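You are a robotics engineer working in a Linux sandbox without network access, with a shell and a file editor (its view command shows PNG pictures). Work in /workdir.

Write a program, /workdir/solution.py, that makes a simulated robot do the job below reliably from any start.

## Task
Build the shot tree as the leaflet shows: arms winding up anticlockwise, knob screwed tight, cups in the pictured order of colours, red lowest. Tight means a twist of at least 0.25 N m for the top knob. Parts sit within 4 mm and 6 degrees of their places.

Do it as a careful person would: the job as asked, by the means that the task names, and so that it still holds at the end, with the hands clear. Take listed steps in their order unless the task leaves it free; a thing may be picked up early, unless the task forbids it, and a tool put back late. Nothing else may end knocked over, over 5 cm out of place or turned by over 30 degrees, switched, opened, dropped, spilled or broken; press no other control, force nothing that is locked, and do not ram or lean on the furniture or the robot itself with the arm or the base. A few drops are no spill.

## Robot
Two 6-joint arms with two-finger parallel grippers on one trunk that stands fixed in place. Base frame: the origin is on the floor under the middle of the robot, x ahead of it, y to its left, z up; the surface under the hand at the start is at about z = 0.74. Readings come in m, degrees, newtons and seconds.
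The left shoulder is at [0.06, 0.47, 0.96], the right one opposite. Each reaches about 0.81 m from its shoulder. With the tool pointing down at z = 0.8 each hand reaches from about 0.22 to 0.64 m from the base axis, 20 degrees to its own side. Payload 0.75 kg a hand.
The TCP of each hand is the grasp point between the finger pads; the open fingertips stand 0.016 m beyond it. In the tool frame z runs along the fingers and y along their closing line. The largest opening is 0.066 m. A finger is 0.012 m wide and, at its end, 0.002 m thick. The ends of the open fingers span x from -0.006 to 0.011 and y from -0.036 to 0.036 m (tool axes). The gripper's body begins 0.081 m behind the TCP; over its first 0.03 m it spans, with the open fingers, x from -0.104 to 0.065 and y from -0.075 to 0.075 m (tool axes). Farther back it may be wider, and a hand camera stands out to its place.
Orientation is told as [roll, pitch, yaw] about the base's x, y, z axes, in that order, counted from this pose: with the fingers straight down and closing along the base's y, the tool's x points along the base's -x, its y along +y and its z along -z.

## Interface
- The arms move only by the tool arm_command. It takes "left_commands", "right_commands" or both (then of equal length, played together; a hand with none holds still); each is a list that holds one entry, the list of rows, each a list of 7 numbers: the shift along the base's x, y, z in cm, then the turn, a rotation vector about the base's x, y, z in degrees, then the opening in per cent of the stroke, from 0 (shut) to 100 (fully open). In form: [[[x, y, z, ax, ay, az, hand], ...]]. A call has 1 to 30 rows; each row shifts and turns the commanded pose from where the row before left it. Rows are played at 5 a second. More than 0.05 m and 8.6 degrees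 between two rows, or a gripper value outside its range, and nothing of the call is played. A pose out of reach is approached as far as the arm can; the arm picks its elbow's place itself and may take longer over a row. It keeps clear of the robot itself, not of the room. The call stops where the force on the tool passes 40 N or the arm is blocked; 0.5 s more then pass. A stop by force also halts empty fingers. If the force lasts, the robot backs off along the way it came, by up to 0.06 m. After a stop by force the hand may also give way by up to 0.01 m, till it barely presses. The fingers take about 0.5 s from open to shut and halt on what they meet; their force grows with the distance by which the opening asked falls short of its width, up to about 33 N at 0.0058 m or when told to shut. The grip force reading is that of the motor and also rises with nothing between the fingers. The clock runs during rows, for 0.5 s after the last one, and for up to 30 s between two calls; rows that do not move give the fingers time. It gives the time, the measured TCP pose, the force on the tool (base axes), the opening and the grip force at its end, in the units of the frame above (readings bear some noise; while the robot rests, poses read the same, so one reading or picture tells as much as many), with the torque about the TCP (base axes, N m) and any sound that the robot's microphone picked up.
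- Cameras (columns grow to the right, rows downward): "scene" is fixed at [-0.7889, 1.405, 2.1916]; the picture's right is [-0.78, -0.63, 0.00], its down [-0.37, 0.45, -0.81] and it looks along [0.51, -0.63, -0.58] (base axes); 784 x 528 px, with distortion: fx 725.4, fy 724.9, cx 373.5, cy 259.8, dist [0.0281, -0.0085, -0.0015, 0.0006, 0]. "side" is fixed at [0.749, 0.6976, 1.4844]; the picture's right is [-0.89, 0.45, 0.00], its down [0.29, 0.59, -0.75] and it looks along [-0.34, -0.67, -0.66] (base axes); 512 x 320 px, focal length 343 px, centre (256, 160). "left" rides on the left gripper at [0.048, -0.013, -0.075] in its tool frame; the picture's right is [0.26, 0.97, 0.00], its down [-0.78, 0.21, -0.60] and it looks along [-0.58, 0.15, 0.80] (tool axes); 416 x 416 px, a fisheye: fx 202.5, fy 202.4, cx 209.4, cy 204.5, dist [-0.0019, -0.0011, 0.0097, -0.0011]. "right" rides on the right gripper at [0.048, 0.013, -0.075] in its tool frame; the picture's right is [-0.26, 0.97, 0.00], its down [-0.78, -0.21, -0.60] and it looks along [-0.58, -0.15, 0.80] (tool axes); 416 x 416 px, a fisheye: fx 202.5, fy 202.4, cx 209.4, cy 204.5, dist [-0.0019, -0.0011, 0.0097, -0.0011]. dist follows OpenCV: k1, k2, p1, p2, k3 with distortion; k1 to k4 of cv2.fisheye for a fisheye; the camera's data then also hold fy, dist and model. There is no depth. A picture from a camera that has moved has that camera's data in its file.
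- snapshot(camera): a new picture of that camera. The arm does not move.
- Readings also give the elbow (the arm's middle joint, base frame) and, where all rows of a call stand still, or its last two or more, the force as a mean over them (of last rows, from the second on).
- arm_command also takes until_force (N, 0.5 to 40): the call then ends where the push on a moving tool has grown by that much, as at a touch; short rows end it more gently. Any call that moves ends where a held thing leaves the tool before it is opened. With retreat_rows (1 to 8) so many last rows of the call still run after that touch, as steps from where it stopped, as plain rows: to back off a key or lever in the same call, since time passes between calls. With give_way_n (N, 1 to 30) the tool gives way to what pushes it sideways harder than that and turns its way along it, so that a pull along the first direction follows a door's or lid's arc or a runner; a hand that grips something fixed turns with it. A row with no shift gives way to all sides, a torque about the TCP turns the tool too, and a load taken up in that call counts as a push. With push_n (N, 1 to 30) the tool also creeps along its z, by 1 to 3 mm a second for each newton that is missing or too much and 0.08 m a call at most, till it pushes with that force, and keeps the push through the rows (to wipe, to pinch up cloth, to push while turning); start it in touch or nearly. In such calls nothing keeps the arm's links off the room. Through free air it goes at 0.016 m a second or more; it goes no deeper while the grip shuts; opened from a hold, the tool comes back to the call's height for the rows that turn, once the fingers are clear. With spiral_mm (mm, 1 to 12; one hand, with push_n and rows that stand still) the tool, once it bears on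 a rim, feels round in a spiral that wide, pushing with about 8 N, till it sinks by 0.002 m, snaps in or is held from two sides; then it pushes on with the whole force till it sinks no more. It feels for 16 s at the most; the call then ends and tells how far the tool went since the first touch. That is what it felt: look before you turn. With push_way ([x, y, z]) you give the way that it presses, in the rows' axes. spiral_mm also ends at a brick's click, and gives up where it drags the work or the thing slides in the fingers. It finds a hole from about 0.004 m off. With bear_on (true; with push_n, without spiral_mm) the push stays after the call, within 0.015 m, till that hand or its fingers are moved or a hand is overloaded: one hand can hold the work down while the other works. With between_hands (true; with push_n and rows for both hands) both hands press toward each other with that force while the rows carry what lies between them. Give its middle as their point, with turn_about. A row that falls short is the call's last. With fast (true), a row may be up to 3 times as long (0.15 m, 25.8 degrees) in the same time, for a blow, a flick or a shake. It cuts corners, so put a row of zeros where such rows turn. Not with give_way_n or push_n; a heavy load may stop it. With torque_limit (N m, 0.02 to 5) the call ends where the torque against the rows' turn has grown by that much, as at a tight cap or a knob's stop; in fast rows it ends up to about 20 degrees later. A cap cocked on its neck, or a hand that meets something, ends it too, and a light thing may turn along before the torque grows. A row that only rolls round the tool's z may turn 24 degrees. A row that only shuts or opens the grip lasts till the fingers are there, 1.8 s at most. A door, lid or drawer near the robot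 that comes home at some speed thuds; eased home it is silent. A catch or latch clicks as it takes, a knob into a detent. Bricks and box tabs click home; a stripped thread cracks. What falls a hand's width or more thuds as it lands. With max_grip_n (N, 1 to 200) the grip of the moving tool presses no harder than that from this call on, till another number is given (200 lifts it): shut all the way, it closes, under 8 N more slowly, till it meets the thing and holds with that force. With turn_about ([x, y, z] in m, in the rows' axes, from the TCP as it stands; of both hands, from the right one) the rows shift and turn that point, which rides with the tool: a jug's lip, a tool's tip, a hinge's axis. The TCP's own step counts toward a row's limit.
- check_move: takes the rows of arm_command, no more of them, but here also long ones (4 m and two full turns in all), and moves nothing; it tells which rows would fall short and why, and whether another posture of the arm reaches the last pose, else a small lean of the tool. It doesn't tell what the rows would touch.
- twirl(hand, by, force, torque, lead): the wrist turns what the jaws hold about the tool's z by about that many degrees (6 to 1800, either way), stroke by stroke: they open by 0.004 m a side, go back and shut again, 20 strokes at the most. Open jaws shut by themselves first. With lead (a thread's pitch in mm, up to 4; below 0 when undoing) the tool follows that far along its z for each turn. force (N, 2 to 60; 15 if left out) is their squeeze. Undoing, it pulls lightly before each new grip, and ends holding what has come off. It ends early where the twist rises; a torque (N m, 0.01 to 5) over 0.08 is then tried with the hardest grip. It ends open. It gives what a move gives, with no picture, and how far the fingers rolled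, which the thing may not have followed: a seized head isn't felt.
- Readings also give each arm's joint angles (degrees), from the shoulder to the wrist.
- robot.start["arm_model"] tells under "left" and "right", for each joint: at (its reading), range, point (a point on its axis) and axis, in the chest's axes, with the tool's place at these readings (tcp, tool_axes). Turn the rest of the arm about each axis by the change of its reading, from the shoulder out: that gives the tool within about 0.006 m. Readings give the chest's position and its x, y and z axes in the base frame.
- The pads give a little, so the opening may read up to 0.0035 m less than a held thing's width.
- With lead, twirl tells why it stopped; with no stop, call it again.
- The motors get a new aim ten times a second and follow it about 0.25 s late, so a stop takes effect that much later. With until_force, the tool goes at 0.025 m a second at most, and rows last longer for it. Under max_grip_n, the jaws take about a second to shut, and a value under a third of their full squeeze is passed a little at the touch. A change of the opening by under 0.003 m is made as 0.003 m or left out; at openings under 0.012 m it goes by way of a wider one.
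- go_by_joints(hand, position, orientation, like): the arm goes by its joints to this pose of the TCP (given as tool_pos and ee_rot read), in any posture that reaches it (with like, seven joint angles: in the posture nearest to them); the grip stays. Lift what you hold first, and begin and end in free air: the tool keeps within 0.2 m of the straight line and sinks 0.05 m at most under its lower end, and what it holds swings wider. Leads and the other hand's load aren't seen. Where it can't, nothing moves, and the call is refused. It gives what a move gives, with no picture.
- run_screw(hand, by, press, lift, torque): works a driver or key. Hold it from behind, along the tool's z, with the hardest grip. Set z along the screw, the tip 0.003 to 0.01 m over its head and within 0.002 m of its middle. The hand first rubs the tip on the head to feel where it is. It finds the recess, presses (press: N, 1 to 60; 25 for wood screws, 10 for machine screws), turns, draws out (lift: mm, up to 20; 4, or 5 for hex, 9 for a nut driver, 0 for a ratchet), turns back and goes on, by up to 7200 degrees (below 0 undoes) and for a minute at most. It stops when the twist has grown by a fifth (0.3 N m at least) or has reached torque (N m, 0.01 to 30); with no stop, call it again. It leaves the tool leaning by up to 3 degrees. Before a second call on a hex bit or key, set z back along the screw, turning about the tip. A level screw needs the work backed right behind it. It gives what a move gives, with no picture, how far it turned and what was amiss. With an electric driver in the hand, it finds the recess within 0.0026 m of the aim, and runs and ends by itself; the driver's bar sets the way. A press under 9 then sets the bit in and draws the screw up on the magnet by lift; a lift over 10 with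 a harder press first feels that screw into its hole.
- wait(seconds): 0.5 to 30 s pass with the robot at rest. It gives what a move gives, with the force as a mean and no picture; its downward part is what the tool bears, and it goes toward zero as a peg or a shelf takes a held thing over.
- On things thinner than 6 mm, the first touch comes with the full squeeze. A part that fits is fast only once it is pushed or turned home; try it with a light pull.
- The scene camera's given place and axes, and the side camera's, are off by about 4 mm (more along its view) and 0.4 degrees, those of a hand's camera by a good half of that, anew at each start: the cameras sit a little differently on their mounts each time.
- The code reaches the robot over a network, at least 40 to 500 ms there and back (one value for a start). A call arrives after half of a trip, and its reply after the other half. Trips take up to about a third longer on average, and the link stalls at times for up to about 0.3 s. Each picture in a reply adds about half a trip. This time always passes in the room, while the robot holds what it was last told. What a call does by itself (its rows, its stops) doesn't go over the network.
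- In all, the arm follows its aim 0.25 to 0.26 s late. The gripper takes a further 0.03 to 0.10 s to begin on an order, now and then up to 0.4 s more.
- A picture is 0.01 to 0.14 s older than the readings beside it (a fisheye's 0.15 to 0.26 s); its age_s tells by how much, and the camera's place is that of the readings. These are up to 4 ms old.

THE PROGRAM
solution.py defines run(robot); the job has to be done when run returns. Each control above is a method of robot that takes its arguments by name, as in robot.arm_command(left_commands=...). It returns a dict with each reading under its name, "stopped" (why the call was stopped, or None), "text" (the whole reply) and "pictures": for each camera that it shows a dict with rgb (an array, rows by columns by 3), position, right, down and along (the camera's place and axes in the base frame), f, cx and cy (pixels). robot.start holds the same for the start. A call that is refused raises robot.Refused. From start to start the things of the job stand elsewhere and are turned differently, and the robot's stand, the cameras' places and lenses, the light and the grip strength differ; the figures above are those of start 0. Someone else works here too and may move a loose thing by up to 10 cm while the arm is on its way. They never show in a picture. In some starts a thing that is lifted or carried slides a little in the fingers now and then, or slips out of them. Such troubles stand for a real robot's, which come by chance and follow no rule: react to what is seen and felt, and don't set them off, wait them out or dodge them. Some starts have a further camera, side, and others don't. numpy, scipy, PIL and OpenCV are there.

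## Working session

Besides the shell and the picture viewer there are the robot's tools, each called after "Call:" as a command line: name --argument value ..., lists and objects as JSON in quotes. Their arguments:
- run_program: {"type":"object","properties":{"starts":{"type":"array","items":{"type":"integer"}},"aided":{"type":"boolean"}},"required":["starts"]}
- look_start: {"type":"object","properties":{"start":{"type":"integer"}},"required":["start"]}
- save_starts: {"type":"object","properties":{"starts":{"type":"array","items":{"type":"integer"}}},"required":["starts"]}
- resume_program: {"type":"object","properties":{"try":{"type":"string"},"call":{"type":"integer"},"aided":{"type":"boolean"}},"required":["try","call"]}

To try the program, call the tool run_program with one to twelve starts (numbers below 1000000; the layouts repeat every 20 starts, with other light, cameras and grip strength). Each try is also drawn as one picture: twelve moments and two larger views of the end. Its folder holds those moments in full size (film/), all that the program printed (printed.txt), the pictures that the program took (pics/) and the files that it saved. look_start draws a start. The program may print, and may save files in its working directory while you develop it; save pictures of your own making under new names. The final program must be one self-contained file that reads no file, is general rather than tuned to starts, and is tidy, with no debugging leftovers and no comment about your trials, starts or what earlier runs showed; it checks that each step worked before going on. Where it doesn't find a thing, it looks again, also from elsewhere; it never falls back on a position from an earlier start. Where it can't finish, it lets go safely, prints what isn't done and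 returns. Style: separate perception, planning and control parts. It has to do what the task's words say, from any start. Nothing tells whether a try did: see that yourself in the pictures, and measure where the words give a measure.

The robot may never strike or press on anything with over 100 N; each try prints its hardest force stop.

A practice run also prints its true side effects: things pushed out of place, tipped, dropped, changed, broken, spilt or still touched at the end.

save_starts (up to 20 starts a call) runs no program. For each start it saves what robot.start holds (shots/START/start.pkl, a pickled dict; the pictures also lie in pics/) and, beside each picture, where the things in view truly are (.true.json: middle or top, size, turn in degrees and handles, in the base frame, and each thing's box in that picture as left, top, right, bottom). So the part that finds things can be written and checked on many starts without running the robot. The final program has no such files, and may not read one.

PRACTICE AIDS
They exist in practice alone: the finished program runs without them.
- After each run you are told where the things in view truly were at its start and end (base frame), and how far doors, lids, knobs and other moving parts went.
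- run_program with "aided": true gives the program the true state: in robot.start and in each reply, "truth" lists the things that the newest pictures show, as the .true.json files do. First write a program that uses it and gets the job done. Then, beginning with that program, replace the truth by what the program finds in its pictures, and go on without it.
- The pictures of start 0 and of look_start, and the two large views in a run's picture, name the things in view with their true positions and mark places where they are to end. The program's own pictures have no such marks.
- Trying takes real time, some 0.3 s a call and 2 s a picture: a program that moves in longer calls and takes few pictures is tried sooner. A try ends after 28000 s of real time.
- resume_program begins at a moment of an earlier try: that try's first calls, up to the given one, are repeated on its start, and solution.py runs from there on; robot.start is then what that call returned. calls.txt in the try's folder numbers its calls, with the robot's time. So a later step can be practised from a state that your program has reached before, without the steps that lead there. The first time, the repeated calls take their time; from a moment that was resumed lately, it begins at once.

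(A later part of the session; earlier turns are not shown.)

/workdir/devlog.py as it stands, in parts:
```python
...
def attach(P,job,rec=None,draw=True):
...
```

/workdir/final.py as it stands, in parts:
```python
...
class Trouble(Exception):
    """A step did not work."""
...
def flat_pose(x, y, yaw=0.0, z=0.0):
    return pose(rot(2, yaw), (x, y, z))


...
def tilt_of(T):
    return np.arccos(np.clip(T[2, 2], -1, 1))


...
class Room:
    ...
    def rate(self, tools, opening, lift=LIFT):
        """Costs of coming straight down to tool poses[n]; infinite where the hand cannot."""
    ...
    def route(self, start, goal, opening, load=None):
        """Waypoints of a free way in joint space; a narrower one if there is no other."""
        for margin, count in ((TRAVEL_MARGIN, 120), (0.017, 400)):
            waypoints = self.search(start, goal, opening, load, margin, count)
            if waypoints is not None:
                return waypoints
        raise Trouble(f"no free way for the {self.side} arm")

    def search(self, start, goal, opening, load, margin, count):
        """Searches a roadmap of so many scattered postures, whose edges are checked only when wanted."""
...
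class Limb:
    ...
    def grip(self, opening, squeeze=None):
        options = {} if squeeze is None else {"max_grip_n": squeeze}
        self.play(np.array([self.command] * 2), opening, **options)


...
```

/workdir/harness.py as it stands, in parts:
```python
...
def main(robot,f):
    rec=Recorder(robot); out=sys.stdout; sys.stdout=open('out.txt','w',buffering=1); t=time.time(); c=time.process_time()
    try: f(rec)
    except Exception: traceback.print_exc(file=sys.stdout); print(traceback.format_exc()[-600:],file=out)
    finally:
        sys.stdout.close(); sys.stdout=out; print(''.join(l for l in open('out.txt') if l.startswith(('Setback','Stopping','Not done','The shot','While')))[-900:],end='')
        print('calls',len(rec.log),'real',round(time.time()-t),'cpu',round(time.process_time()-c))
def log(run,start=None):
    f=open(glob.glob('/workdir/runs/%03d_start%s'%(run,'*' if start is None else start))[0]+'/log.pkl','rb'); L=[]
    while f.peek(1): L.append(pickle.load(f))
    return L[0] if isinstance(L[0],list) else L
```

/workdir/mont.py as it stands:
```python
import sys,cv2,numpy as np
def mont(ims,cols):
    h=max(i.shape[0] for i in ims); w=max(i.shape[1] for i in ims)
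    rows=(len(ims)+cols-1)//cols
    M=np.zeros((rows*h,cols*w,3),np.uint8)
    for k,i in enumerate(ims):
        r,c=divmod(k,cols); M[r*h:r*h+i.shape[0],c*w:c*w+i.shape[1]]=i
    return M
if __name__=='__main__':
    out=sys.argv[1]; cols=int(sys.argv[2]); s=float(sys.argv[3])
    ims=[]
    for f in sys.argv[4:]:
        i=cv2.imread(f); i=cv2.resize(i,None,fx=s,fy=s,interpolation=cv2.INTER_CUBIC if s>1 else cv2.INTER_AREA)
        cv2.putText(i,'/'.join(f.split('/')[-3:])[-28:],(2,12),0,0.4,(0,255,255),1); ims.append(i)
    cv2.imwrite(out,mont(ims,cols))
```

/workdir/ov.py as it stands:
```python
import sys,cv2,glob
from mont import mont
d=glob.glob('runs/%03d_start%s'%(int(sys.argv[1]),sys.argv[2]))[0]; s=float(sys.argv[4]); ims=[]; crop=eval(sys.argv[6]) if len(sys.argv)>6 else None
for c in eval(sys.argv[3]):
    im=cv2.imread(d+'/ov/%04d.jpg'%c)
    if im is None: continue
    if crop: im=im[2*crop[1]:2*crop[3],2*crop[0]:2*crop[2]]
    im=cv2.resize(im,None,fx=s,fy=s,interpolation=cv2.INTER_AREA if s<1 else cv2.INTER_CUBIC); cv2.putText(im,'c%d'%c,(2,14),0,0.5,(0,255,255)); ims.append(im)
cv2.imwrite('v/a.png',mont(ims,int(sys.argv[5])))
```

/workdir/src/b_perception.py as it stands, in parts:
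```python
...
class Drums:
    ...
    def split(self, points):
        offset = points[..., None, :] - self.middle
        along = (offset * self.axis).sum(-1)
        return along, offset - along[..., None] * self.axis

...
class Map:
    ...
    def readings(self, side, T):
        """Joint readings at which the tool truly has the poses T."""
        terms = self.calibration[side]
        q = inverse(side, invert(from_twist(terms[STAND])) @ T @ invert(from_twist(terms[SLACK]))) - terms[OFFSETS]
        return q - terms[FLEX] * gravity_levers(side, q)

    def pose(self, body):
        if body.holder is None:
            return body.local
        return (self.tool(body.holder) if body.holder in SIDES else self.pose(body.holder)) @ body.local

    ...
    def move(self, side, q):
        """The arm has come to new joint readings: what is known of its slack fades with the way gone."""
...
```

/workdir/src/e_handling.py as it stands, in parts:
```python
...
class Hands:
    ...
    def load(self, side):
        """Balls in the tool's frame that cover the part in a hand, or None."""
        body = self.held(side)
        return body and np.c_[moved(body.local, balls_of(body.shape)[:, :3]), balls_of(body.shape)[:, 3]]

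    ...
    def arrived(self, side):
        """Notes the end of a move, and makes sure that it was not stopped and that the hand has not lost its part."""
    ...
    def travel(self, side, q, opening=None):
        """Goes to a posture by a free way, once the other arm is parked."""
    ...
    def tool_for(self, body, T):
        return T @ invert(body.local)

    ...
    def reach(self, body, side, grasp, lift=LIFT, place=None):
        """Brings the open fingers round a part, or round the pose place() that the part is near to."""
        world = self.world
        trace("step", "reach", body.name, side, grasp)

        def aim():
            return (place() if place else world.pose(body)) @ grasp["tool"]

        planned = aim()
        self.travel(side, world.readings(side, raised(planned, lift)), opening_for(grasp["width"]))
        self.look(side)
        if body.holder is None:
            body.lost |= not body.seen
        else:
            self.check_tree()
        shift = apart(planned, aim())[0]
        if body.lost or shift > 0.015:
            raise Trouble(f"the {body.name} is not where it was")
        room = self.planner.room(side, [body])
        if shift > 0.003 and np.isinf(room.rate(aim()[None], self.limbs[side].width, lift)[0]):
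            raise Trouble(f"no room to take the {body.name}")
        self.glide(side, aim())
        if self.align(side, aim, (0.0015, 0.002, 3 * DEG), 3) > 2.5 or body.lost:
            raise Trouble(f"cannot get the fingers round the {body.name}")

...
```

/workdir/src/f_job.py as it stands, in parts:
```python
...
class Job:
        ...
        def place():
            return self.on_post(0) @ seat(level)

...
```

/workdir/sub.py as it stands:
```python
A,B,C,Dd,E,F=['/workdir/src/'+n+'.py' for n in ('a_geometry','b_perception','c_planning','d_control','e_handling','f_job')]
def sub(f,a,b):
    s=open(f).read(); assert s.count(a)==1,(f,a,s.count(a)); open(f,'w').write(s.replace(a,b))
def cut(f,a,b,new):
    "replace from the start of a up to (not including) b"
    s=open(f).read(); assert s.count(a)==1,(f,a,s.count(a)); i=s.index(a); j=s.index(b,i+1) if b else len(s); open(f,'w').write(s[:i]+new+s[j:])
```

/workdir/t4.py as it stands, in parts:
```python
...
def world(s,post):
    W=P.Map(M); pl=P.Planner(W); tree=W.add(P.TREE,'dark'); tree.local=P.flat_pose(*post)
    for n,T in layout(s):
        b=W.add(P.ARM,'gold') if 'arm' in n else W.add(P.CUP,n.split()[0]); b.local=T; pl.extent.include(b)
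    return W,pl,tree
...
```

View /workdir/runs/031_start407/film.png

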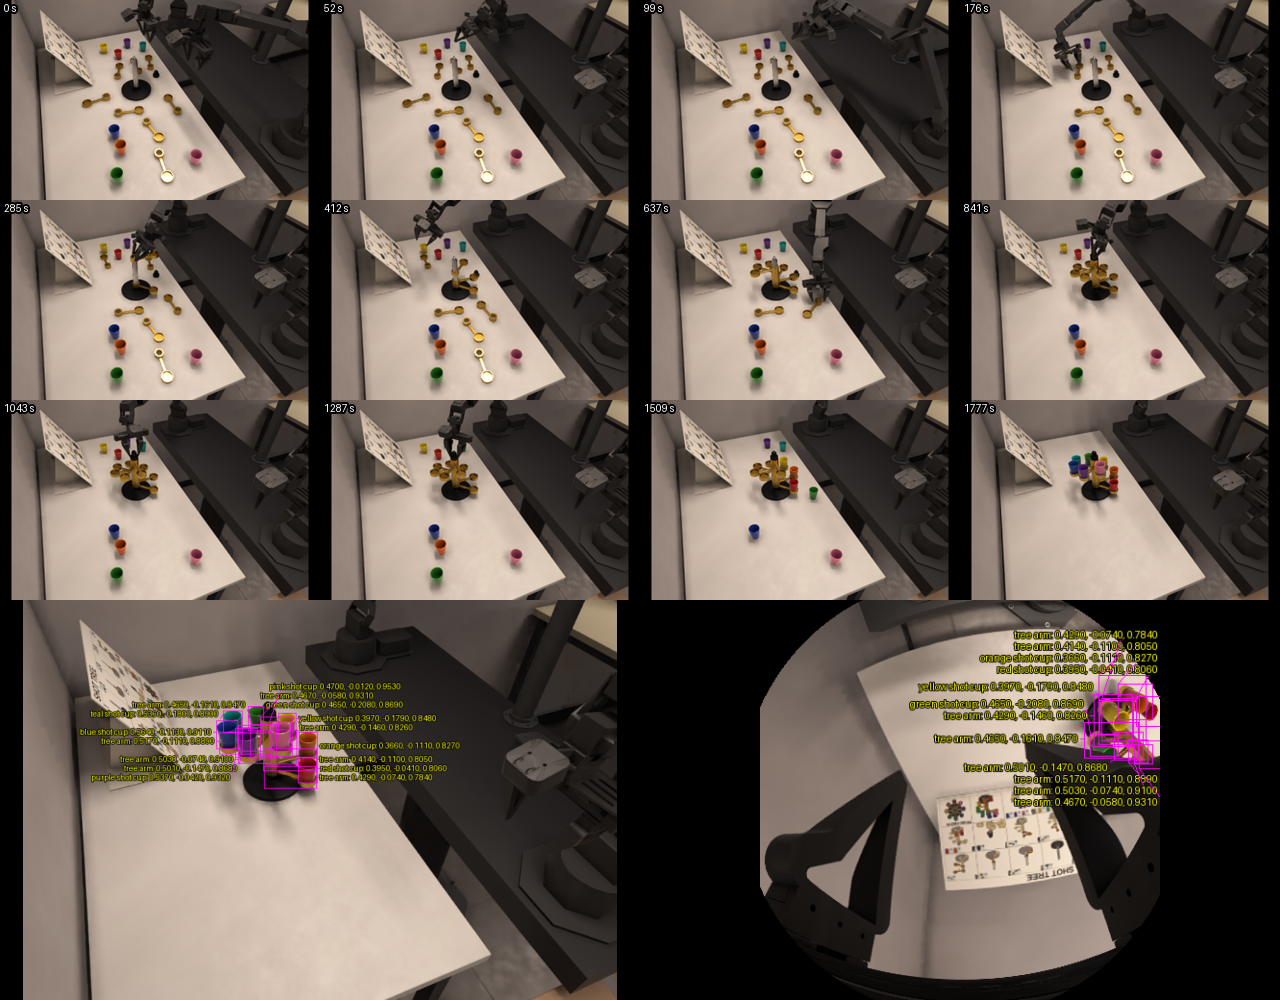

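```bash
cd /workdir; for s in 403 404 405 406 407 408 413 417 419; do echo "== $s"; grep -E "TROUBLE|twists|final|search|relay" runs/031_start$s/out.txt | cut -c1-170 | grep -v relay | tail -12; done; ls runs/031_start407 runs/031_start407/film
```

```text
== 403
c478 twists [-0.13  0.1   0.11  0.05  0.07  0.19  0.15  0.16  0.2   0.24  0.2   0.04  0.04] 103.0187 0.0
c495 twists [0.02 0.07 0.14 0.13 0.05 0.07 0.19 0.2  0.23 0.25 0.12 0.05 0.2 ] 102.1045 0.4
c519 twists [0.09 0.31 0.38 0.5  0.46 0.41 0.46 0.32 0.22 0.14 0.34 0.5  0.41 0.29 0.2  0.14 0.43 0.48 0.43 0.51] 98.5464 1.0
c544 twists [0.35 0.26 0.13 0.25 0.44 0.38 0.35 0.23 0.2  0.3  0.48 0.41 0.3  0.29 0.23 0.33 0.46 0.45 0.33] 100.1953 0.7
c564 twists [0.32 0.28 0.1  0.07 0.24 0.18 0.19 0.2  0.35 0.35 0.27 0.24 0.17 0.44 0.36 0.31] 102.9635 0.7
c754 final [ 1.39  1.36  0.33  0.23  0.74 -0.22 -0.24 -0.97] [0.47 0.83 0.42 0.63 0.83 0.59 0.37 0.84]
== 404
c112 TROUBLE the arm is not where it was
c112 search arm
c425 twists [0.17 0.18 0.19 0.31 0.33 0.33 0.38 0.43 0.41 0.36 0.41 0.25 0.11 0.23 0.45 0.38 0.27 0.27 0.12] 104.0995 0.9
c448 twists [0.17 0.04 0.39 0.54 0.42 0.33 0.22 0.18 0.29 0.43 0.38 0.38 0.22 0.16 0.27 0.43 0.31 0.25 0.15] 105.7265 0.9
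c470 twists [ 0.32  0.17 -0.02  0.31  0.35  0.22  0.17  0.24  0.42  0.42  0.4   0.19  0.1   0.28  0.43  0.49  0.3   0.31] 103.5052 0.9
c644 final [ 1.2   0.6   1.04  0.6   0.42 -0.27 -0.7  -0.24] [0.92 1.34 0.97 1.01 0.84 0.9  0.6  0.88]
== 405
c156 search teal cup
c233 search pink cup
c247 TROUBLE the arm slipped out of the left hand
c248 search arm
c567 twists [-0.01  0.    0.05 -0.06  0.04  0.04  0.06 -0.    0.15  0.1   0.    0.09  0.11] 104.0 0.4
c587 twists [0.05 0.11 0.09 0.08 0.19 0.2  0.2  0.22 0.26 0.29 0.24 0.24 0.25 0.25] 104.3781 0.0
c603 twists [0.19 0.36 0.35 0.38 0.54 0.53 0.4  0.29 0.19 0.15 0.54 0.62] 61.4578 1.1
c851 final [ 0.44  0.48  0.53  0.76  0.51 -0.6  -0.89 -0.59] [1.17 1.31 0.95 0.39 0.87 1.92 0.43 0.69]
== 406
c103 TROUBLE the arm is not where it was
c103 search arm
c503 twists [ 0.03 -0.02  0.01  0.06  0.07 -0.03  0.1   0.02  0.11  0.17  0.21  0.17  0.13] 103.6324 0.0
c520 twists [ 0.09  0.    0.09  0.05  0.08  0.22  0.03 -0.    0.17  0.16  0.16  0.16  0.15] 103.4656 0.6
c543 twists [-0.04  0.03  0.17  0.27  0.17  0.36  0.22  0.18  0.42  0.44  0.32  0.21  0.18  0.12  0.41] 100.7375 1.0
c564 twists [0.22 0.32 0.33 0.18 0.11 0.22 0.24 0.23 0.04 0.26 0.53 0.43 0.41 0.38 0.29 0.29 0.23] 101.3175 1.0
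c590 twists [0.09 0.14 0.27 0.17 0.15 0.16 0.33 0.22 0.13 0.09 0.47 0.44 0.37 0.34 0.22 0.05] 104.0004 1.0
c803 final [ 0.98  0.63  0.54  0.47  0.22 -0.74 -0.67 -0.48] [1.78 1.03 1.05 1.14 0.53 1.32 0.72 1.27]
== 407
c127 search arm
c135 TROUBLE the arm is not where it was
c135 search arm
c298 TROUBLE the arm slipped out of the left hand
c299 search arm
c470 twists [0.01 0.08 0.1  0.19 0.03 0.07 0.09 0.01 0.04 0.14 0.03 0.11 0.1 ] 104.0 0.0
c487 twists [0.06 0.07 0.01 0.06 0.09 0.09 0.07 0.11 0.04 0.06 0.12 0.07 0.12] 104.0 0.0
c506 twists [0.08 0.04 0.11 0.08 0.08 0.05 0.05 0.08 0.06 0.11 0.13 0.08 0.09] 104.0 0.3
c523 twists [-0.09  0.07  0.06  0.1   0.08  0.07  0.03  0.05  0.14  0.06  0.09  0.03  0.14] 104.0 0.0
c544 twists [0.01 0.11 0.1  0.08 0.13 0.16 0.2  0.25 0.26 0.31 0.25 0.3  0.38 0.34 0.49] 102.4988 0.2
c551 twists [0.26 0.58 0.56] 17.591 0.8
c757 final [ 1.72  1.37  1.14  0.29  0.44 -0.43 -0.98 -1.25] [0.86 1.1  0.63 0.22 0.75 1.07 0.66 0.83]
== 408
c529 twists [0.14 0.12 0.25 0.18 0.19 0.28 0.38 0.34 0.12 0.14 0.47 0.51 0.52 0.6 ] 85.5312 1.1
c724 final [ 0.32  0.05  0.23  0.1   0.17 -0.97 -0.49 -0.02] [0.32 1.21 1.07 0.6  0.52 1.32 0.35 0.92]
== 413
c493 twists [0.06 0.08 0.06 0.03 0.19 0.13 0.09 0.11 0.17 0.09 0.23 0.2  0.12] 103.1517 0.0
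c510 twists [-0.1   0.02  0.1   0.13  0.02 -0.03  0.08  0.13  0.08  0.13  0.17  0.19  0.12] 104.0 0.0
c528 twists [0.1  0.04 0.1  0.11 0.2  0.27 0.02 0.12 0.09 0.22 0.25 0.28 0.15 0.19] 106.3729 0.0
c545 twists [ 0.01 -0.03  0.07  0.09  0.1   0.14  0.13  0.11  0.21  0.12  0.21  0.2   0.24] 103.5703 0.0
c566 twists [0.07 0.07 0.1  0.16 0.16 0.17 0.16 0.15 0.2  0.27 0.32 0.38 0.42 0.28 0.51] 103.4026 0.0
c583 twists [0.04 0.26 0.28 0.35 0.43 0.33 0.49 0.43 0.45 0.56 0.48 0.5  0.64] 58.5004 0.8
c766 final [ 1.61  1.54  1.49  1.08  0.79 -0.12 -0.08 -0.31] [0.2  0.95 1.26 0.75 0.37 1.69 1.01 0.74]
== 417
c73 search green cup
c160 TROUBLE cannot get the fingers round the arm
c161 search arm
c341 search green cup
c525 twists [-0.16 -0.08  0.06  0.12  0.07  0.07  0.05  0.21  0.17  0.11  0.04  0.17  0.  ] 103.6584 0.2
c546 twists [0.05 0.07 0.13 0.16 0.11 0.17 0.11 0.04 0.01 0.12 0.16 0.06 0.06] 104.0 0.2
c563 twists [0.07 0.09 0.05 0.1  0.03 0.08 0.03 0.19 0.2  0.14 0.15 0.19 0.11] 103.9282 0.6
c581 twists [0.04 0.11 0.04 0.06 0.18 0.21 0.05 0.24 0.17 0.18 0.21 0.31 0.26 0.04] 106.3856 0.5
c601 twists [0.26 0.29 0.28 0.07 0.19 0.4  0.4  0.39 0.57 0.74] 54.4794 0.7
c814 final [ 2.09  1.58  1.75  1.31  0.74 -0.08 -0.14 -0.18] [0.42 1.33 0.82 0.5  1.51 0.54 1.6  1.27]
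== 419
c256 TROUBLE cannot get the fingers round the arm
c257 search arm
c535 twists [-0.06  0.08  0.08  0.01  0.27  0.22  0.25  0.25  0.27  0.18  0.24  0.2   0.11 -0.02] 104.2852 0.0
c554 twists [-0.08  0.06  0.14  0.17  0.11  0.12  0.07  0.09  0.12  0.18  0.15  0.17  0.15] 104.0 0.8
c577 twists [0.11 0.13 0.1  0.18 0.28 0.38 0.37 0.36 0.51 0.45 0.51 0.45 0.45 0.29 0.35 0.29 0.24 0.62 0.5 ] 98.1356 1.1
c765 final [ 1.34  1.2   1.01  0.66  0.2  -0.37 -0.29 -0.52] [1.03 0.32 1.58 1.43 0.18 0.88 0.75 0.83]
runs/031_start407:
calls.txt
film
film.png
log.pkl
out.txt
ov
pics
printed.txt
solution.py

runs/031_start407/film:
00_0s.png
01_52s.png
02_99s.png
03_176s.png
04_285s.png
05_412s.png
06_637s.png
07_841s.png
08_1043s.png
09_1287s.png
10_1509s.png
11_1777s.png
```

```bash
cd /workdir; cat > y1.py <<'EOF'
import harness,sys,re,collections
run=int(sys.argv[1])
for s in sys.argv[2:]:
    L=harness.log(run,int(s)); c=collections.Counter()
    for i,(n,k,r) in enumerate(L):
        t=r.get('text','')
        for l in t.split('\n'):
            if re.search('sound|thud|crack|click|heard|microph',l,re.I) and i: print(s,i,l[:150])
        if r.get('stopped'): c[r['stopped'][:50]]+=1
    print(s,dict(c))
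EOF
python3 y1.py 31 403 404 405 406 407 408 413 417 419; grep -n -B14 -A8 "TROUBLE" runs/031_start417/out.txt | cut -c1-200;  grep -n -B14 -A8 "TROUBLE" runs/031_start419/out.txt | cut -c1-200
```

```text
403 68 heard: thud
403 {}
404 {}
405 {'stopped in row 11 (left hand): the held thing left': 1}
406 {}
407 {'stopped in row 6 (left hand): the held thing left ': 1}
408 {'stopped in row 3 (right hand): the torque grew by ': 1}
413 88 heard: thud
413 {}
417 {}
419 {}
160-   look c151 tre:0.44/0.98/1 arm*:0.52/0.85/0 n 3
161-c151 seat 0.0279 0.0009 0.3371
162-   path c153 r at [461.53 -12.49 256.53] err [-0.22 -1.38  1.15] [ 0.03 -0.4   0.  ] F [-1.7 -1.2 -0.6] T [ 0.02  0.05 -0.02] w 52.4
163-c153 released at 0.1034 0.0279
164-c153 ===== arm 4 on the post
165-c153 reach arm right tilt 30 top az -135 cost 0.5
166-   travel c155 r [-0.31  0.12 -0.23 -0.12  0.46  0.05]
167-   look c156  n 2
168-   path c157 r at [ 299.32 -175.14   18.85] err [-1.75 -0.77 -0.48] [-0.17  0.03  0.17] F [-0.9 -0.3 -0.6] T [-0.01 -0.08  0.01] w 52.4
169-   look c158 arm:0.75/0.01/0 n 1 LOST arm
170-   align [1.95 0.49 0.24]
171-   path c159 r at [ 301.83 -174.43   20.38] err [ 0.76 -0.06  1.05] [-0.1   0.11 -0.03] F [ 0.2 -1.   0. ] T [-0.01  0.05  0.03] w 52.4
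172-   look c160  n 0 LOST arm
173-   align [0.75 1.05 0.15]
174:c160 TROUBLE cannot get the fingers round the arm
175-Setback: cannot get the fingers round the arm
176-   path c161 r at [ 302.49 -174.47   59.3 ] err [ 0.66 -0.04 -1.07] [-0.02 -0.06  0.02] F [ 1.1  1.  -0.8] T [-0.06  0.08  0.07] w 52.4
177-c161 search arm
178-   travel c162 r [-0.18  0.4  -0.23  0.18  0.02 -0.17]
179-   look c163 tre:0.37/0.96/1 n 2 LOST arm
180-   travel c164 r [ 0.1   0.05 -0.05 -0.29 -0.08  0.46]
181-   look c165  n 6 LOST arm
182-   in place 0.0 [ 292.66 -168.53   -0.03] 0.1206442861231746
294-   travel c247 r [ 0.25  0.08 -0.48 -0.38  0.33  0.62]
295-   look c248  n 2
296-   path c249 r at [295.46 151.01  23.35] err [1.51 0.71 4.02] [ 0.51 -0.17 -0.2 ] F [1.4 1.9 0. ] T [ 0.01 -0.04  0.  ] w 52.4
297-   look c250 arm:1.00/0.14/0 n 2 LOST arm
298-   align [1.6  3.98 0.58]
299-   path c251 r at [294.89 151.54  23.22] err [0.95 1.24 3.9 ] [ 0.23 -0.25  0.16] F [2.  3.8 1.2] T [-0.05 -0.03  0.04] w 52.4
300-   look c252  n 1 LOST arm
301-   align [1.48 3.96 0.34]
302-   path c253 r at [294.74 151.78  23.07] err [0.8  1.48 3.75] [ 0.52 -0.31  0.38] F [-2. -2.  2.] T [-0.03 -0.03  0.03] w 52.4
303-   look c254  n 1 LOST arm
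304-   align [1.67 3.83 0.68]
305-   path c255 r at [294.73 151.6   22.93] err [0.79 1.3  3.61] [ 0.37 -0.29  0.09] F [1.1 0.  5.5] T [-0.04 -0.08 -0.04] w 52.1
306-   look c256  n 1 LOST arm
307-   align [1.52 3.74 0.45]
308:c256 TROUBLE cannot get the fingers round the arm
309-Setback: cannot get the fingers round the arm
310-   path c257 r at [293.32 149.22  56.12] err [-1.28 -2.38 -6.88] [-0.61  0.44  0.03] F [0.6 3.6 0.5] T [-0.07  0.05 -0.04] w 52.4
311-c257 search arm
312-   travel c259 r [ 0.12 -1.55  3.36 -0.3  -2.43  0.63]
313-   look c260  n 9 LOST arm
314-   travel c261 r [ 0.12  0.27  1.23  0.02 -1.02  0.48]
315-   look c262 tre:0.16/1.00/0 n 7 LOST arm
316-   in place 0.2306338028169014 [299.66 159.8   -1.03] 0.14198544780876338
```

```bash
cd /workdir; python3 ov.py 31 419 "[248,250,256,260,262]" 0.5 3; sed -n 286,293p runs/031_start419/out.txt | cut -c1-200;  sed -n 317,345p runs/031_start419/out.txt | cut -c1-220; grep -n -B12 -A3 "c69 released\|c68 released\|c70 released" runs/031_start403/out.txt | cut -c1-180
```

```text
c245 straight? 1 0.219 0.6722
c245 straight? 2 0.0 2.358
c245 straight? 3 -0.1566 0.6325
c245 straight? 4 0.0354 0.6274
c245 straight? 5 -0.0 2.0881
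c245 ===== arm 7 on the post
c245 reach arm right tilt 30 top az 0 cost 1.7
   travel c246 l [-0.05  0.03 -1.1  -0.06  1.08  0.35]
   again arm [((np.float64(1.3389554828405381), np.float64(1.0), 0), array([ 0.32,  0.11, -0.  ])), ((np.float64(0.9334501179509193), np.float64(0.675314465408805), 0), array([0.37, 0.29, 0.  ])), ((np.float64(0.88667934
c262 ===== arm 7 on the post
c262 relay 3.7911 1.3768
c262 reach arm left tilt 15 below az 150 dish cost 0.7
   travel c263 r [-0.36 -0.06 -0.2   0.16  0.07 -0.36]
   travel c264 l [-0.15 -0.18 -0.03  0.23  0.19 -0.25]
   look c265  n 5
   path c266 l at [313.07 212.67  21.79] err [-0.54  1.73 -0.33] [0.34 0.09 0.25] F [ 0.6 -0.5  0. ] T [ 0.03  0.1  -0.03] w 63.5
   look c267  n 5
   align [1.74 0.57 0.41]
   path c268 l at [311.69 211.58  21.57] err [-1.82  0.65 -0.57] [ 0.08  0.24 -0.36] F [ 0.   0.5 -1.6] T [0.03 0.05 0.  ] w 63.5
   look c269  n 4
   align [1.95 0.7  0.39]
   path c270 l at [314.11 211.09  21.72] err [ 0.62  0.26 -0.41] [ 0.07 -0.06  0.18] F [-1.  -0.1 -0.7] T [ 0.   -0.1   0.02] w 63.5
   look c271  n 5
   align [0.48 0.22 0.22]
   grip 0.0452 0.046
   path c273 l at [315.3  210.46  77.12] err [ 1.43 -0.52  0.2 ] [ 0.02 -0.09  0.07] F [ 0.8 -1.  -1.1] T [ 0.13  0.01 -0.05] w 45.2
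c273 put down arm left [ 0.35 -0.18  0.  ]
   look c274 arm*:0.70/0.96/0 n 5
   travel c275 l [-0.1   0.3  -0.26  0.44  0.16 -0.32]
   look c276 tre:0.26/1.00/1 arm*:0.70/0.93/0 n 6
   path c277 l at [ 280.52 -107.51   25.8 ] err [-0.68 -0.89 -0.09] [ 0.04  0.11 -0.06] F [-0.1  0.6 -1.5] T [-0.04  0.    0.  ] w 45.2
   look c278 arm*:0.70/0.77/0 n 5
   path c279 l at [ 281.29 -106.71   21.61] err [ 0.15 -0.08  0.77] [ 0.05 -0.15 -0.06] F [-1.4  1.3 -1.4] T [-0.02  0.04  0.05] w 45.2
   path c281 l at [ 282.32 -108.42   76.48] err [ 0.65 -0.5  -0.21] [-0.22 -0.28 -0.2 ] F [ 2.3 -6.9 -0.1] T [0.12 0.08 0.  ] w 62.3
   look c282 tre:0.24/1.00/2 n 6
c282 reach arm right tilt 34 top az 0 cost 0.5
   travel c284 l [-0.19 -0.04 -0.28  0.19  0.03 -0.48]
33-   look c61 tre:0.27/1.00/7 arm*:0.66/0.78/0 n 8
34-c61 threaded? 0 [ -0.38  -0.13 189.2    0.06  -0.14   0.06]
35-   path c62 r at [464.72 -16.45 197.63] err [ 0.06 -0.37  4.56] [ 0.13 -0.21 -0.13] F [3.1 2.8 0.2] T [-0.09  0.13  0.01] w 35.3
36-   look c63 tre:0.27/1.00/2 arm*:0.66/0.82/0 n 8
37-c63 seat 0.1446 0.0049 0.4172
38-   path c64 r at [464.8  -16.4  153.15] err [ 0.07 -0.3   4.41] [ 0.21 -0.4  -0.19] F [ 0.   0.5 -0.7] T [-0.04  0.02  0.03] w 35.3
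39-   look c65 tre:0.61/0.85/2 arm*:0.52/0.76/0 n 9
40-c65 seat 0.0998 0.0044 0.6018
41-   path c66 r at [464.68 -16.8  135.95] err [-0.09 -0.67  2.22] [ 0.15 -0.14 -0.15] F [-3.2 -2.4 -2.7] T [ 0.01 -0.06 -0.05] w 35.3
42-   look c67 tre:0.69/0.79/1 arm*:0.46/0.81/0 n 6
43-c67 seat 0.0825 0.0022 0.2587
44-   path c69 r at [464.63 -18.32 261.98] err [-0.19 -1.63  5.6 ] [ 0.17 -0.13 -0.05] F [-5.6 -4.9 -1.9] T [ 0.05 -0.09 -0.05] w 52.5
45:c69 released at 0.116 0.0825
46-c69 ===== arm 2 on the post
47-c69 reach arm right tilt 34 top az -135 cost 0.5
48-   travel c71 r [ 0.22  0.04 -0.54  0.05  0.7  -0.27]
```

View /workdir/v/a.png

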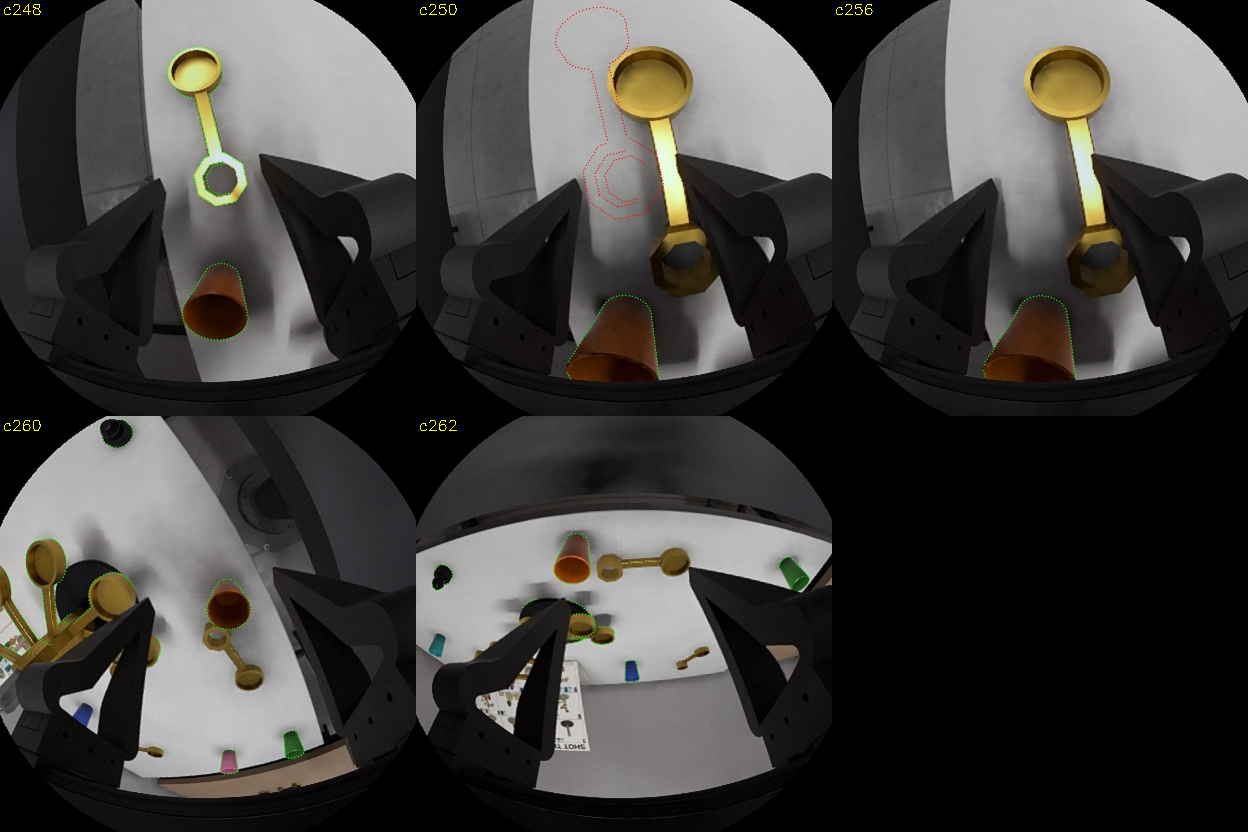

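```bash
cd /workdir; grep -h "TROUBLE" runs/02[6-9]_*/out.txt runs/03*/out.txt | sed 's/^c[0-9]* //' | cut -c1-70 | sort | uniq -c | sort -rn; grep -l "slipped out" runs/0[23]*/out.txt | while read f; do echo $f $(grep -n "TROUBLE.*slipped out" $f | cut -d: -f2 | cut -c1-50); done; cat fake.py | head -60
```

```text
      8 TROUBLE the ring does not go on the post
      7 TROUBLE no way to take the pink cup to its place
      7 TROUBLE cannot make out the arm in the hand
      6 TROUBLE no way to take the knob to its place
      5 TROUBLE the arm is not where it was
      4 TROUBLE the knob is not where it was
      4 TROUBLE the arm slipped out of the left hand
      4 TROUBLE cannot get the fingers round the arm
      3 TROUBLE the knob is not down and tight
      2 TROUBLE the right arm was stopped: stopped in row 5 (right hand): the 
      2 TROUBLE the pink cup does not go into its dish
      2 TROUBLE the left arm was stopped: stopped in row 5 (left hand): the he
      2 TROUBLE the left arm was stopped: stopped in row 4 (left hand): the he
      2 TROUBLE the knob's thread does not take
      1 TROUBLE the right arm was stopped: stopped in row 4 (right hand): the 
      1 TROUBLE the right arm was stopped: stopped in row 22 (right hand): the
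      1 TROUBLE the right arm was stopped: stopped in row 1 (right hand): the 
      1 TROUBLE the orange cup is not where it was
      1 TROUBLE the knob slipped out of the right hand
      1 TROUBLE the knob is not on the stud
      1 TROUBLE the arm slipped out of the right hand
      1 TROUBLE the arm does not go on
      1 TROUBLE no free way for the right arm
runs/027_start109/out.txt c167 TROUBLE the arm slipped out of the left hand
runs/030_start309/out.txt c67 TROUBLE the arm slipped out of the right hand
runs/030_start310/out.txt c301 TROUBLE the arm slipped out of the left hand c338 TROUBLE the knob slipped out of the right han
runs/031_start405/out.txt c247 TROUBLE the arm slipped out of the left hand
runs/031_start407/out.txt c298 TROUBLE the arm slipped out of the left hand
"kinematic stand-in: the map is the truth; tests flow and planning"
import os; os.environ['OMP_NUM_THREADS']=os.environ['OPENBLAS_NUM_THREADS']='1'
import harness,sys,json,time,pickle,numpy as np,devlog,traceback
from scipy.spatial.transform import Rotation as Rot
P=harness.load(); D=P.DEG; P.print=lambda *a:None
def layout(s):
    T={}
    for c in ['scene','side','left','right']:
        try: th=json.load(open(f'shots/{s}/pics/000_{c}.true.json'))['things']
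        except FileNotFoundError: continue
        for t in th: T[tuple(t['centre'])]=t
    return [(t['name'],P.flat_pose(*t['centre'][:2],t['yaw']*D)@P.flat_pose(-0.0515*('arm' in t['name']),0)) for t in T.values()]
KNOWN={4:((.415,-.06),(.489,-.197)),6:((.465,-.01),(.336,-.091)),7:((.465,-.11),(.323,-.182)),8:((.465,-.01),(.334,-.06)),9:((.415,-.06),(.439,.156)),10:((.465,-.01),(.306,-.076)),11:((.515,-.11),(.702,-.223)),12:((.465,-.11),(.33,-.135)),13:((.465,-.01),(.335,.203)),14:((.465,-.01),(.307,.025))}
class Fake:
    class Refused(Exception): pass
    def __init__(s):
        s.start=pickle.load(open('shots/0/start.pkl','rb')); s.r=dict(s.start); s.log=[0]; s.width=0.036; s.strokes=0; s.rows=0
        s.C={}
        for h in P.SIDES: q=P.inverse(h,P.tool_reading(h,s.r)); s.C[h]=P.forward(h,q-P.JOINT_SAG*P.gravity_levers(h,q))[2]
    def arm_command(s,**k):
        h='left' if 'left_commands' in k else 'right'; rows=k[h+'_commands'][0]; C=C0=s.C[h]; s.log.append(0); s.rows+=len(rows)+3
        for row in rows:
            assert np.linalg.norm(row[:3])<=5 and np.linalg.norm(row[3:6])<=8.6 and 0<=row[6]<=100
            C=P.pose(Rot.from_rotvec(np.array(row[3:6])*D).as_matrix()@C[:3,:3],C[:3,3]+np.array(row[:3])/100)
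        s.C[h]=C; q=c=P.inverse(h,C)
        for _ in range(3): q=c+P.JOINT_SAG*P.gravity_levers(h,q)
        T=P.forward(h,q)[2]; r=s.r=dict(s.r,stopped=None); j=s.job
        r[h+'_tool_pos']=T[:3,3]+[0,0,0.74]; r[h+'_ee_rot']=Rot.from_matrix(T[:3,:3]@P.FINGERS_DOWN.T).as_euler('xyz',degrees=True)
        r[h+'_grip_width']=rows[-1][6]/100*0.066 or s.width-0.001
        r[h+'_ft_torque']=[0,0,0.6*(j.knob.holder is j.tree and j.knob.local[2,3]<0.2017)]
        return r
def make(s,post=None,seed=0):
    R=Fake(); j=P.Job(R); R.job=j; W=j.world; H=j.hands; rng=np.random.default_rng(s+100*seed); lay=layout(s)
    j.tree=W.add(P.TREE,'dark')
    for n,T in lay:
        b=W.add(P.ARM,'gold') if 'arm' in n else W.add(P.CUP,n.split()[0]); b.local=T
    j.knob=W.add(P.KNOB,'dark'); dr=W.drums([j.tree,j.knob])
    if post is None:
        c=np.array([(0.465,-0.01,0.005),(0.415,-0.06,0.005),(0.465,-0.11,0.005),(0.515,-0.11,0.005),(0.465,-0.06,0.005),(0.415,-0.01,0.005)]); post=KNOWN[s][0] if s in KNOWN else c[dr.distance(c,0.2).argmax()][:2]
    j.tree.local=P.flat_pose(*post); dr=W.drums([j.knob])
    while 1:
        c=np.array([rng.uniform(0.28,0.66),rng.uniform(-0.45,0.45),0.005])
        if dr.distance(c[None])[0]>0.045 and np.linalg.norm(c[:2]-post)>0.15: j.knob.local=P.flat_pose(*c[:2]); break
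    if s in KNOWN and not seed: j.knob.local=P.flat_pose(*KNOWN[s][1])
    if seed: j.tree.local=P.flat_pose(*rng.normal(0,0.005,2))@j.tree.local@P.flat_pose(0,0,rng.normal(0,0.02))
    if seed:
        for h in P.SIDES: W.calibration[h][0]=rng.normal(0,[.8,.3,.3,2.5,1.5,2.5])*D
    j.arms=[b for b in W.bodies if b.shape is P.ARM]; j.cups=sorted((b for b in W.bodies if b.shape is P.CUP),key=lambda b:P.COLOUR_ORDER.index(b.colour))
    def survey():
        for h,L in H.limbs.items(): L.travel([P.mirrored(h,P.PARK)]); W.move(h,L.q)
        for b in W.bodies: j.planner.extent.include(b)
        j.tree.local=j.tree.local@P.flat_pose(0,0,j.planner.tree_turn(j.tree,j.cups))
    def look(side):
        for b in W.bodies: b.seen=True
    reach=H.reach
    def myreach(body,side,grasp,*a): R.width=float(grasp['width']); return reach(body,side,grasp,*a)
    j.survey=survey; H.look=look; H.reach=myreach
    return R,j
if __name__=='__main__':
  for s in eval(sys.argv[1]):
```

```bash
cd /workdir; cat > e6.py <<'EOF'
from sub import *
sub(E,'''        def aim():
            return (place() if place else world.pose(body)) @ grasp["tool"]

        planned = aim()
''','''        def aim():
            if body.lost:
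                raise Trouble(f"the {body.name} is not where it was")
            return (place() if place else world.pose(body)) @ grasp["tool"]

        planned = aim()
''')
sub(E,'''        if body.lost or shift > 0.015:
            raise Trouble(f"the {body.name} is not where it was")
        room = self.planner.room(side, [body])
        if shift > 0.003 and np.isinf(room.rate(aim()[None], self.limbs[side].width, lift)[0]):
            raise Trouble(f"no room to take the {body.name}")
''','''        room = self.planner.room(side, [body])
        if shift > 0.015 or shift > 0.003 and np.isinf(room.rate(aim()[None], self.limbs[side].width, lift)[0]):
            raise Trouble(f"the {body.name} has shifted")
''')
sub(E,'''(0.0015, 0.002, 3 * DEG), 3) > 2.5 or body.lost:''','''(0.0015, 0.002, 3 * DEG), 3) > 2.5:''')
EOF
PYTHONPATH=. python3 e6.py; grep -n "\.lost" src/e_handling.py src/f_job.py | cut -c1-160
cat > dev_fault.py <<'EOF'
import os; os.environ['OMP_NUM_THREADS']=os.environ['OPENBLAS_NUM_THREADS']='1'
import sys; sys.path.insert(0,'/workdir')
import harness, devlog, cv2, numpy as np
cv2.setNumThreads(1)
P=harness.load()
def inject(job,robot):
    "practice only: the wrapper itself lets parts fall and spoils the map, to exercise the recovery"
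    rng=np.random.default_rng(int(abs(robot.start['left_tool_pos'][0]*1e4+robot.start['right_tool_pos'][1]*1e7)))
    H=job.hands; W=job.world
    drops={'arm':{int(rng.integers(0,8))},'knob':{0} if rng.random()<0.5 else set(),'cup':set(rng.choice(8,2,replace=False).tolist())}
    spoil=int(rng.integers(1,18)) if rng.random()<0.45 else -1
    print('FAULTS',drops,spoil); count={'arm':0,'knob':0,'cup':0}; total=[0]
    carry=H.carry_to_tree
    def my(body,side,T):
        k=count[body.shape.name]; count[body.shape.name]+=1; total[0]+=1
        if total[0]==spoil:
            a=rng.uniform(0,6.28); job.tree.local=P.flat_pose(0.04*np.cos(a),0.04*np.sin(a))@job.tree.local@P.flat_pose(0,0,rng.choice([-1,1])*0.2); print('FAULT tree')
        if k in drops[body.shape.name]:
            limb=H.limbs[side]; q=W.readings(side,H.tool_for(body,T))
            way=np.vstack([limb.q,H.planner.room(side,[body]).route(limb.q,q,limb.width,H.load(side))])
            u=rng.uniform(0,0.9)*(len(way)-1); i=int(u)
            limb.travel(np.vstack([way[1:i+1],way[i]+(u-i)*(way[i+1]-way[i])])); W.move(side,limb.q)
            print('FAULT drop',body.name,W.pose(body)[:3,3]*1000,P.tilt_of(W.pose(body))/P.DEG)
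            limb.grip(0.066); limb.grip(0); H.arrived(side)
        return carry(body,side,T)
    H.carry_to_tree=my
def job(robot):
    def start(kind,*a):
        if kind=='job': devlog.attach(P,a[0],robot); inject(a[0],robot)
    P.trace=start
    P.run(robot)
def run(robot): harness.main(robot,job)
EOF
timeout 500 python3 fake.py "range(0,4)" 2>&1 | tail -6
```

```text
src/e_handling.py:39:            body.lost = body in self.world.loose() or body.shape is CUP and body.holder not in SIDES
src/e_handling.py:48:            tree.lost = True
src/e_handling.py:58:                body.holder, body.local, body.lost = None, flat_pose(*self.world.pose(body)[:2, 3]), True
src/e_handling.py:123:            if body.lost:
src/e_handling.py:131:            body.lost |= not body.seen
src/e_handling.py:205:        body.lost |= not body.seen
src/e_handling.py:249:            if body.lost:
src/f_job.py:70:        if self.tree.lost:
src/f_job.py:75:            if not body.lost:
src/f_job.py:112:        if self.tree.lost:
src/f_job.py:306:            knob.lost = abs(limb.width - 2 * KNOB_RADIUS) > 0.004
src/f_job.py:307:            if knob.lost:
src/f_job.py:359:        return not cup.lost and np.hypot(*off[:2, 3]) < 0.0035 and abs(off[2, 3]) < 0.003 and tilt_of(off) < 5 * DEG
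src/f_job.py:387:        cup.lost |= not cup.seen
0 [ 0.47 -0.01] 90 calls 395 cpu 16 armL0.5 armR0.5 armL0.6 armR0.5 armR0.5 armL3.8 armR0.0 > armR0.5 armL0.7 knoL0.5 arc100 knoR0.9 redR1.0 oraL0.0 yelR0.0 greL0.0 teaR0.0 bluL0.0 > bluR0.0 purR0.6 pinL0.0
1 [ 0.47 -0.01] 90 calls 386 cpu 19 armL0.6 armR0.8 armL0.8 armR0.5 armR0.5 armR0.5 armL0.6 armR2.9 > armR0.9 knoR0.2 arc100 knoR0.9 redR1.0 oraL1.1 yelR0.0 greL0.0 teaR0.0 bluL0.0 > bluR0.0 purR0.6 pinL0.0
2 [ 0.41 -0.01] 180 calls 400 cpu 21 armL1.6 > armR0.5 armR0.5 armL0.5 armL0.5 armL0.5 armL1.0 armL0.5 armL0.0 > armL0.6 knoR0.0 arc100 knoR0.1 redR0.0 oraL0.0 yelR0.0 greL0.0 > greR3.4 teaR0.0 bluL0.0 purR0.5 pinL0.0
3 [ 0.41 -0.01] 180 calls 388 cpu 19 armR0.5 armR0.5 armR0.5 armL0.5 armL0.8 armL0.5 armR2.2 armL1.0 > armL0.6 knoR0.0 arc100 knoR0.1 redR0.0 oraL0.0 yelR0.0 greL0.0 > greR3.4 teaR0.0 bluL0.0 purR0.5 pinL0.0
```

```bash
cd /workdir; cp dev_fault.py solution.py; cp -r src old/src_032
```

```text
(no output)
```

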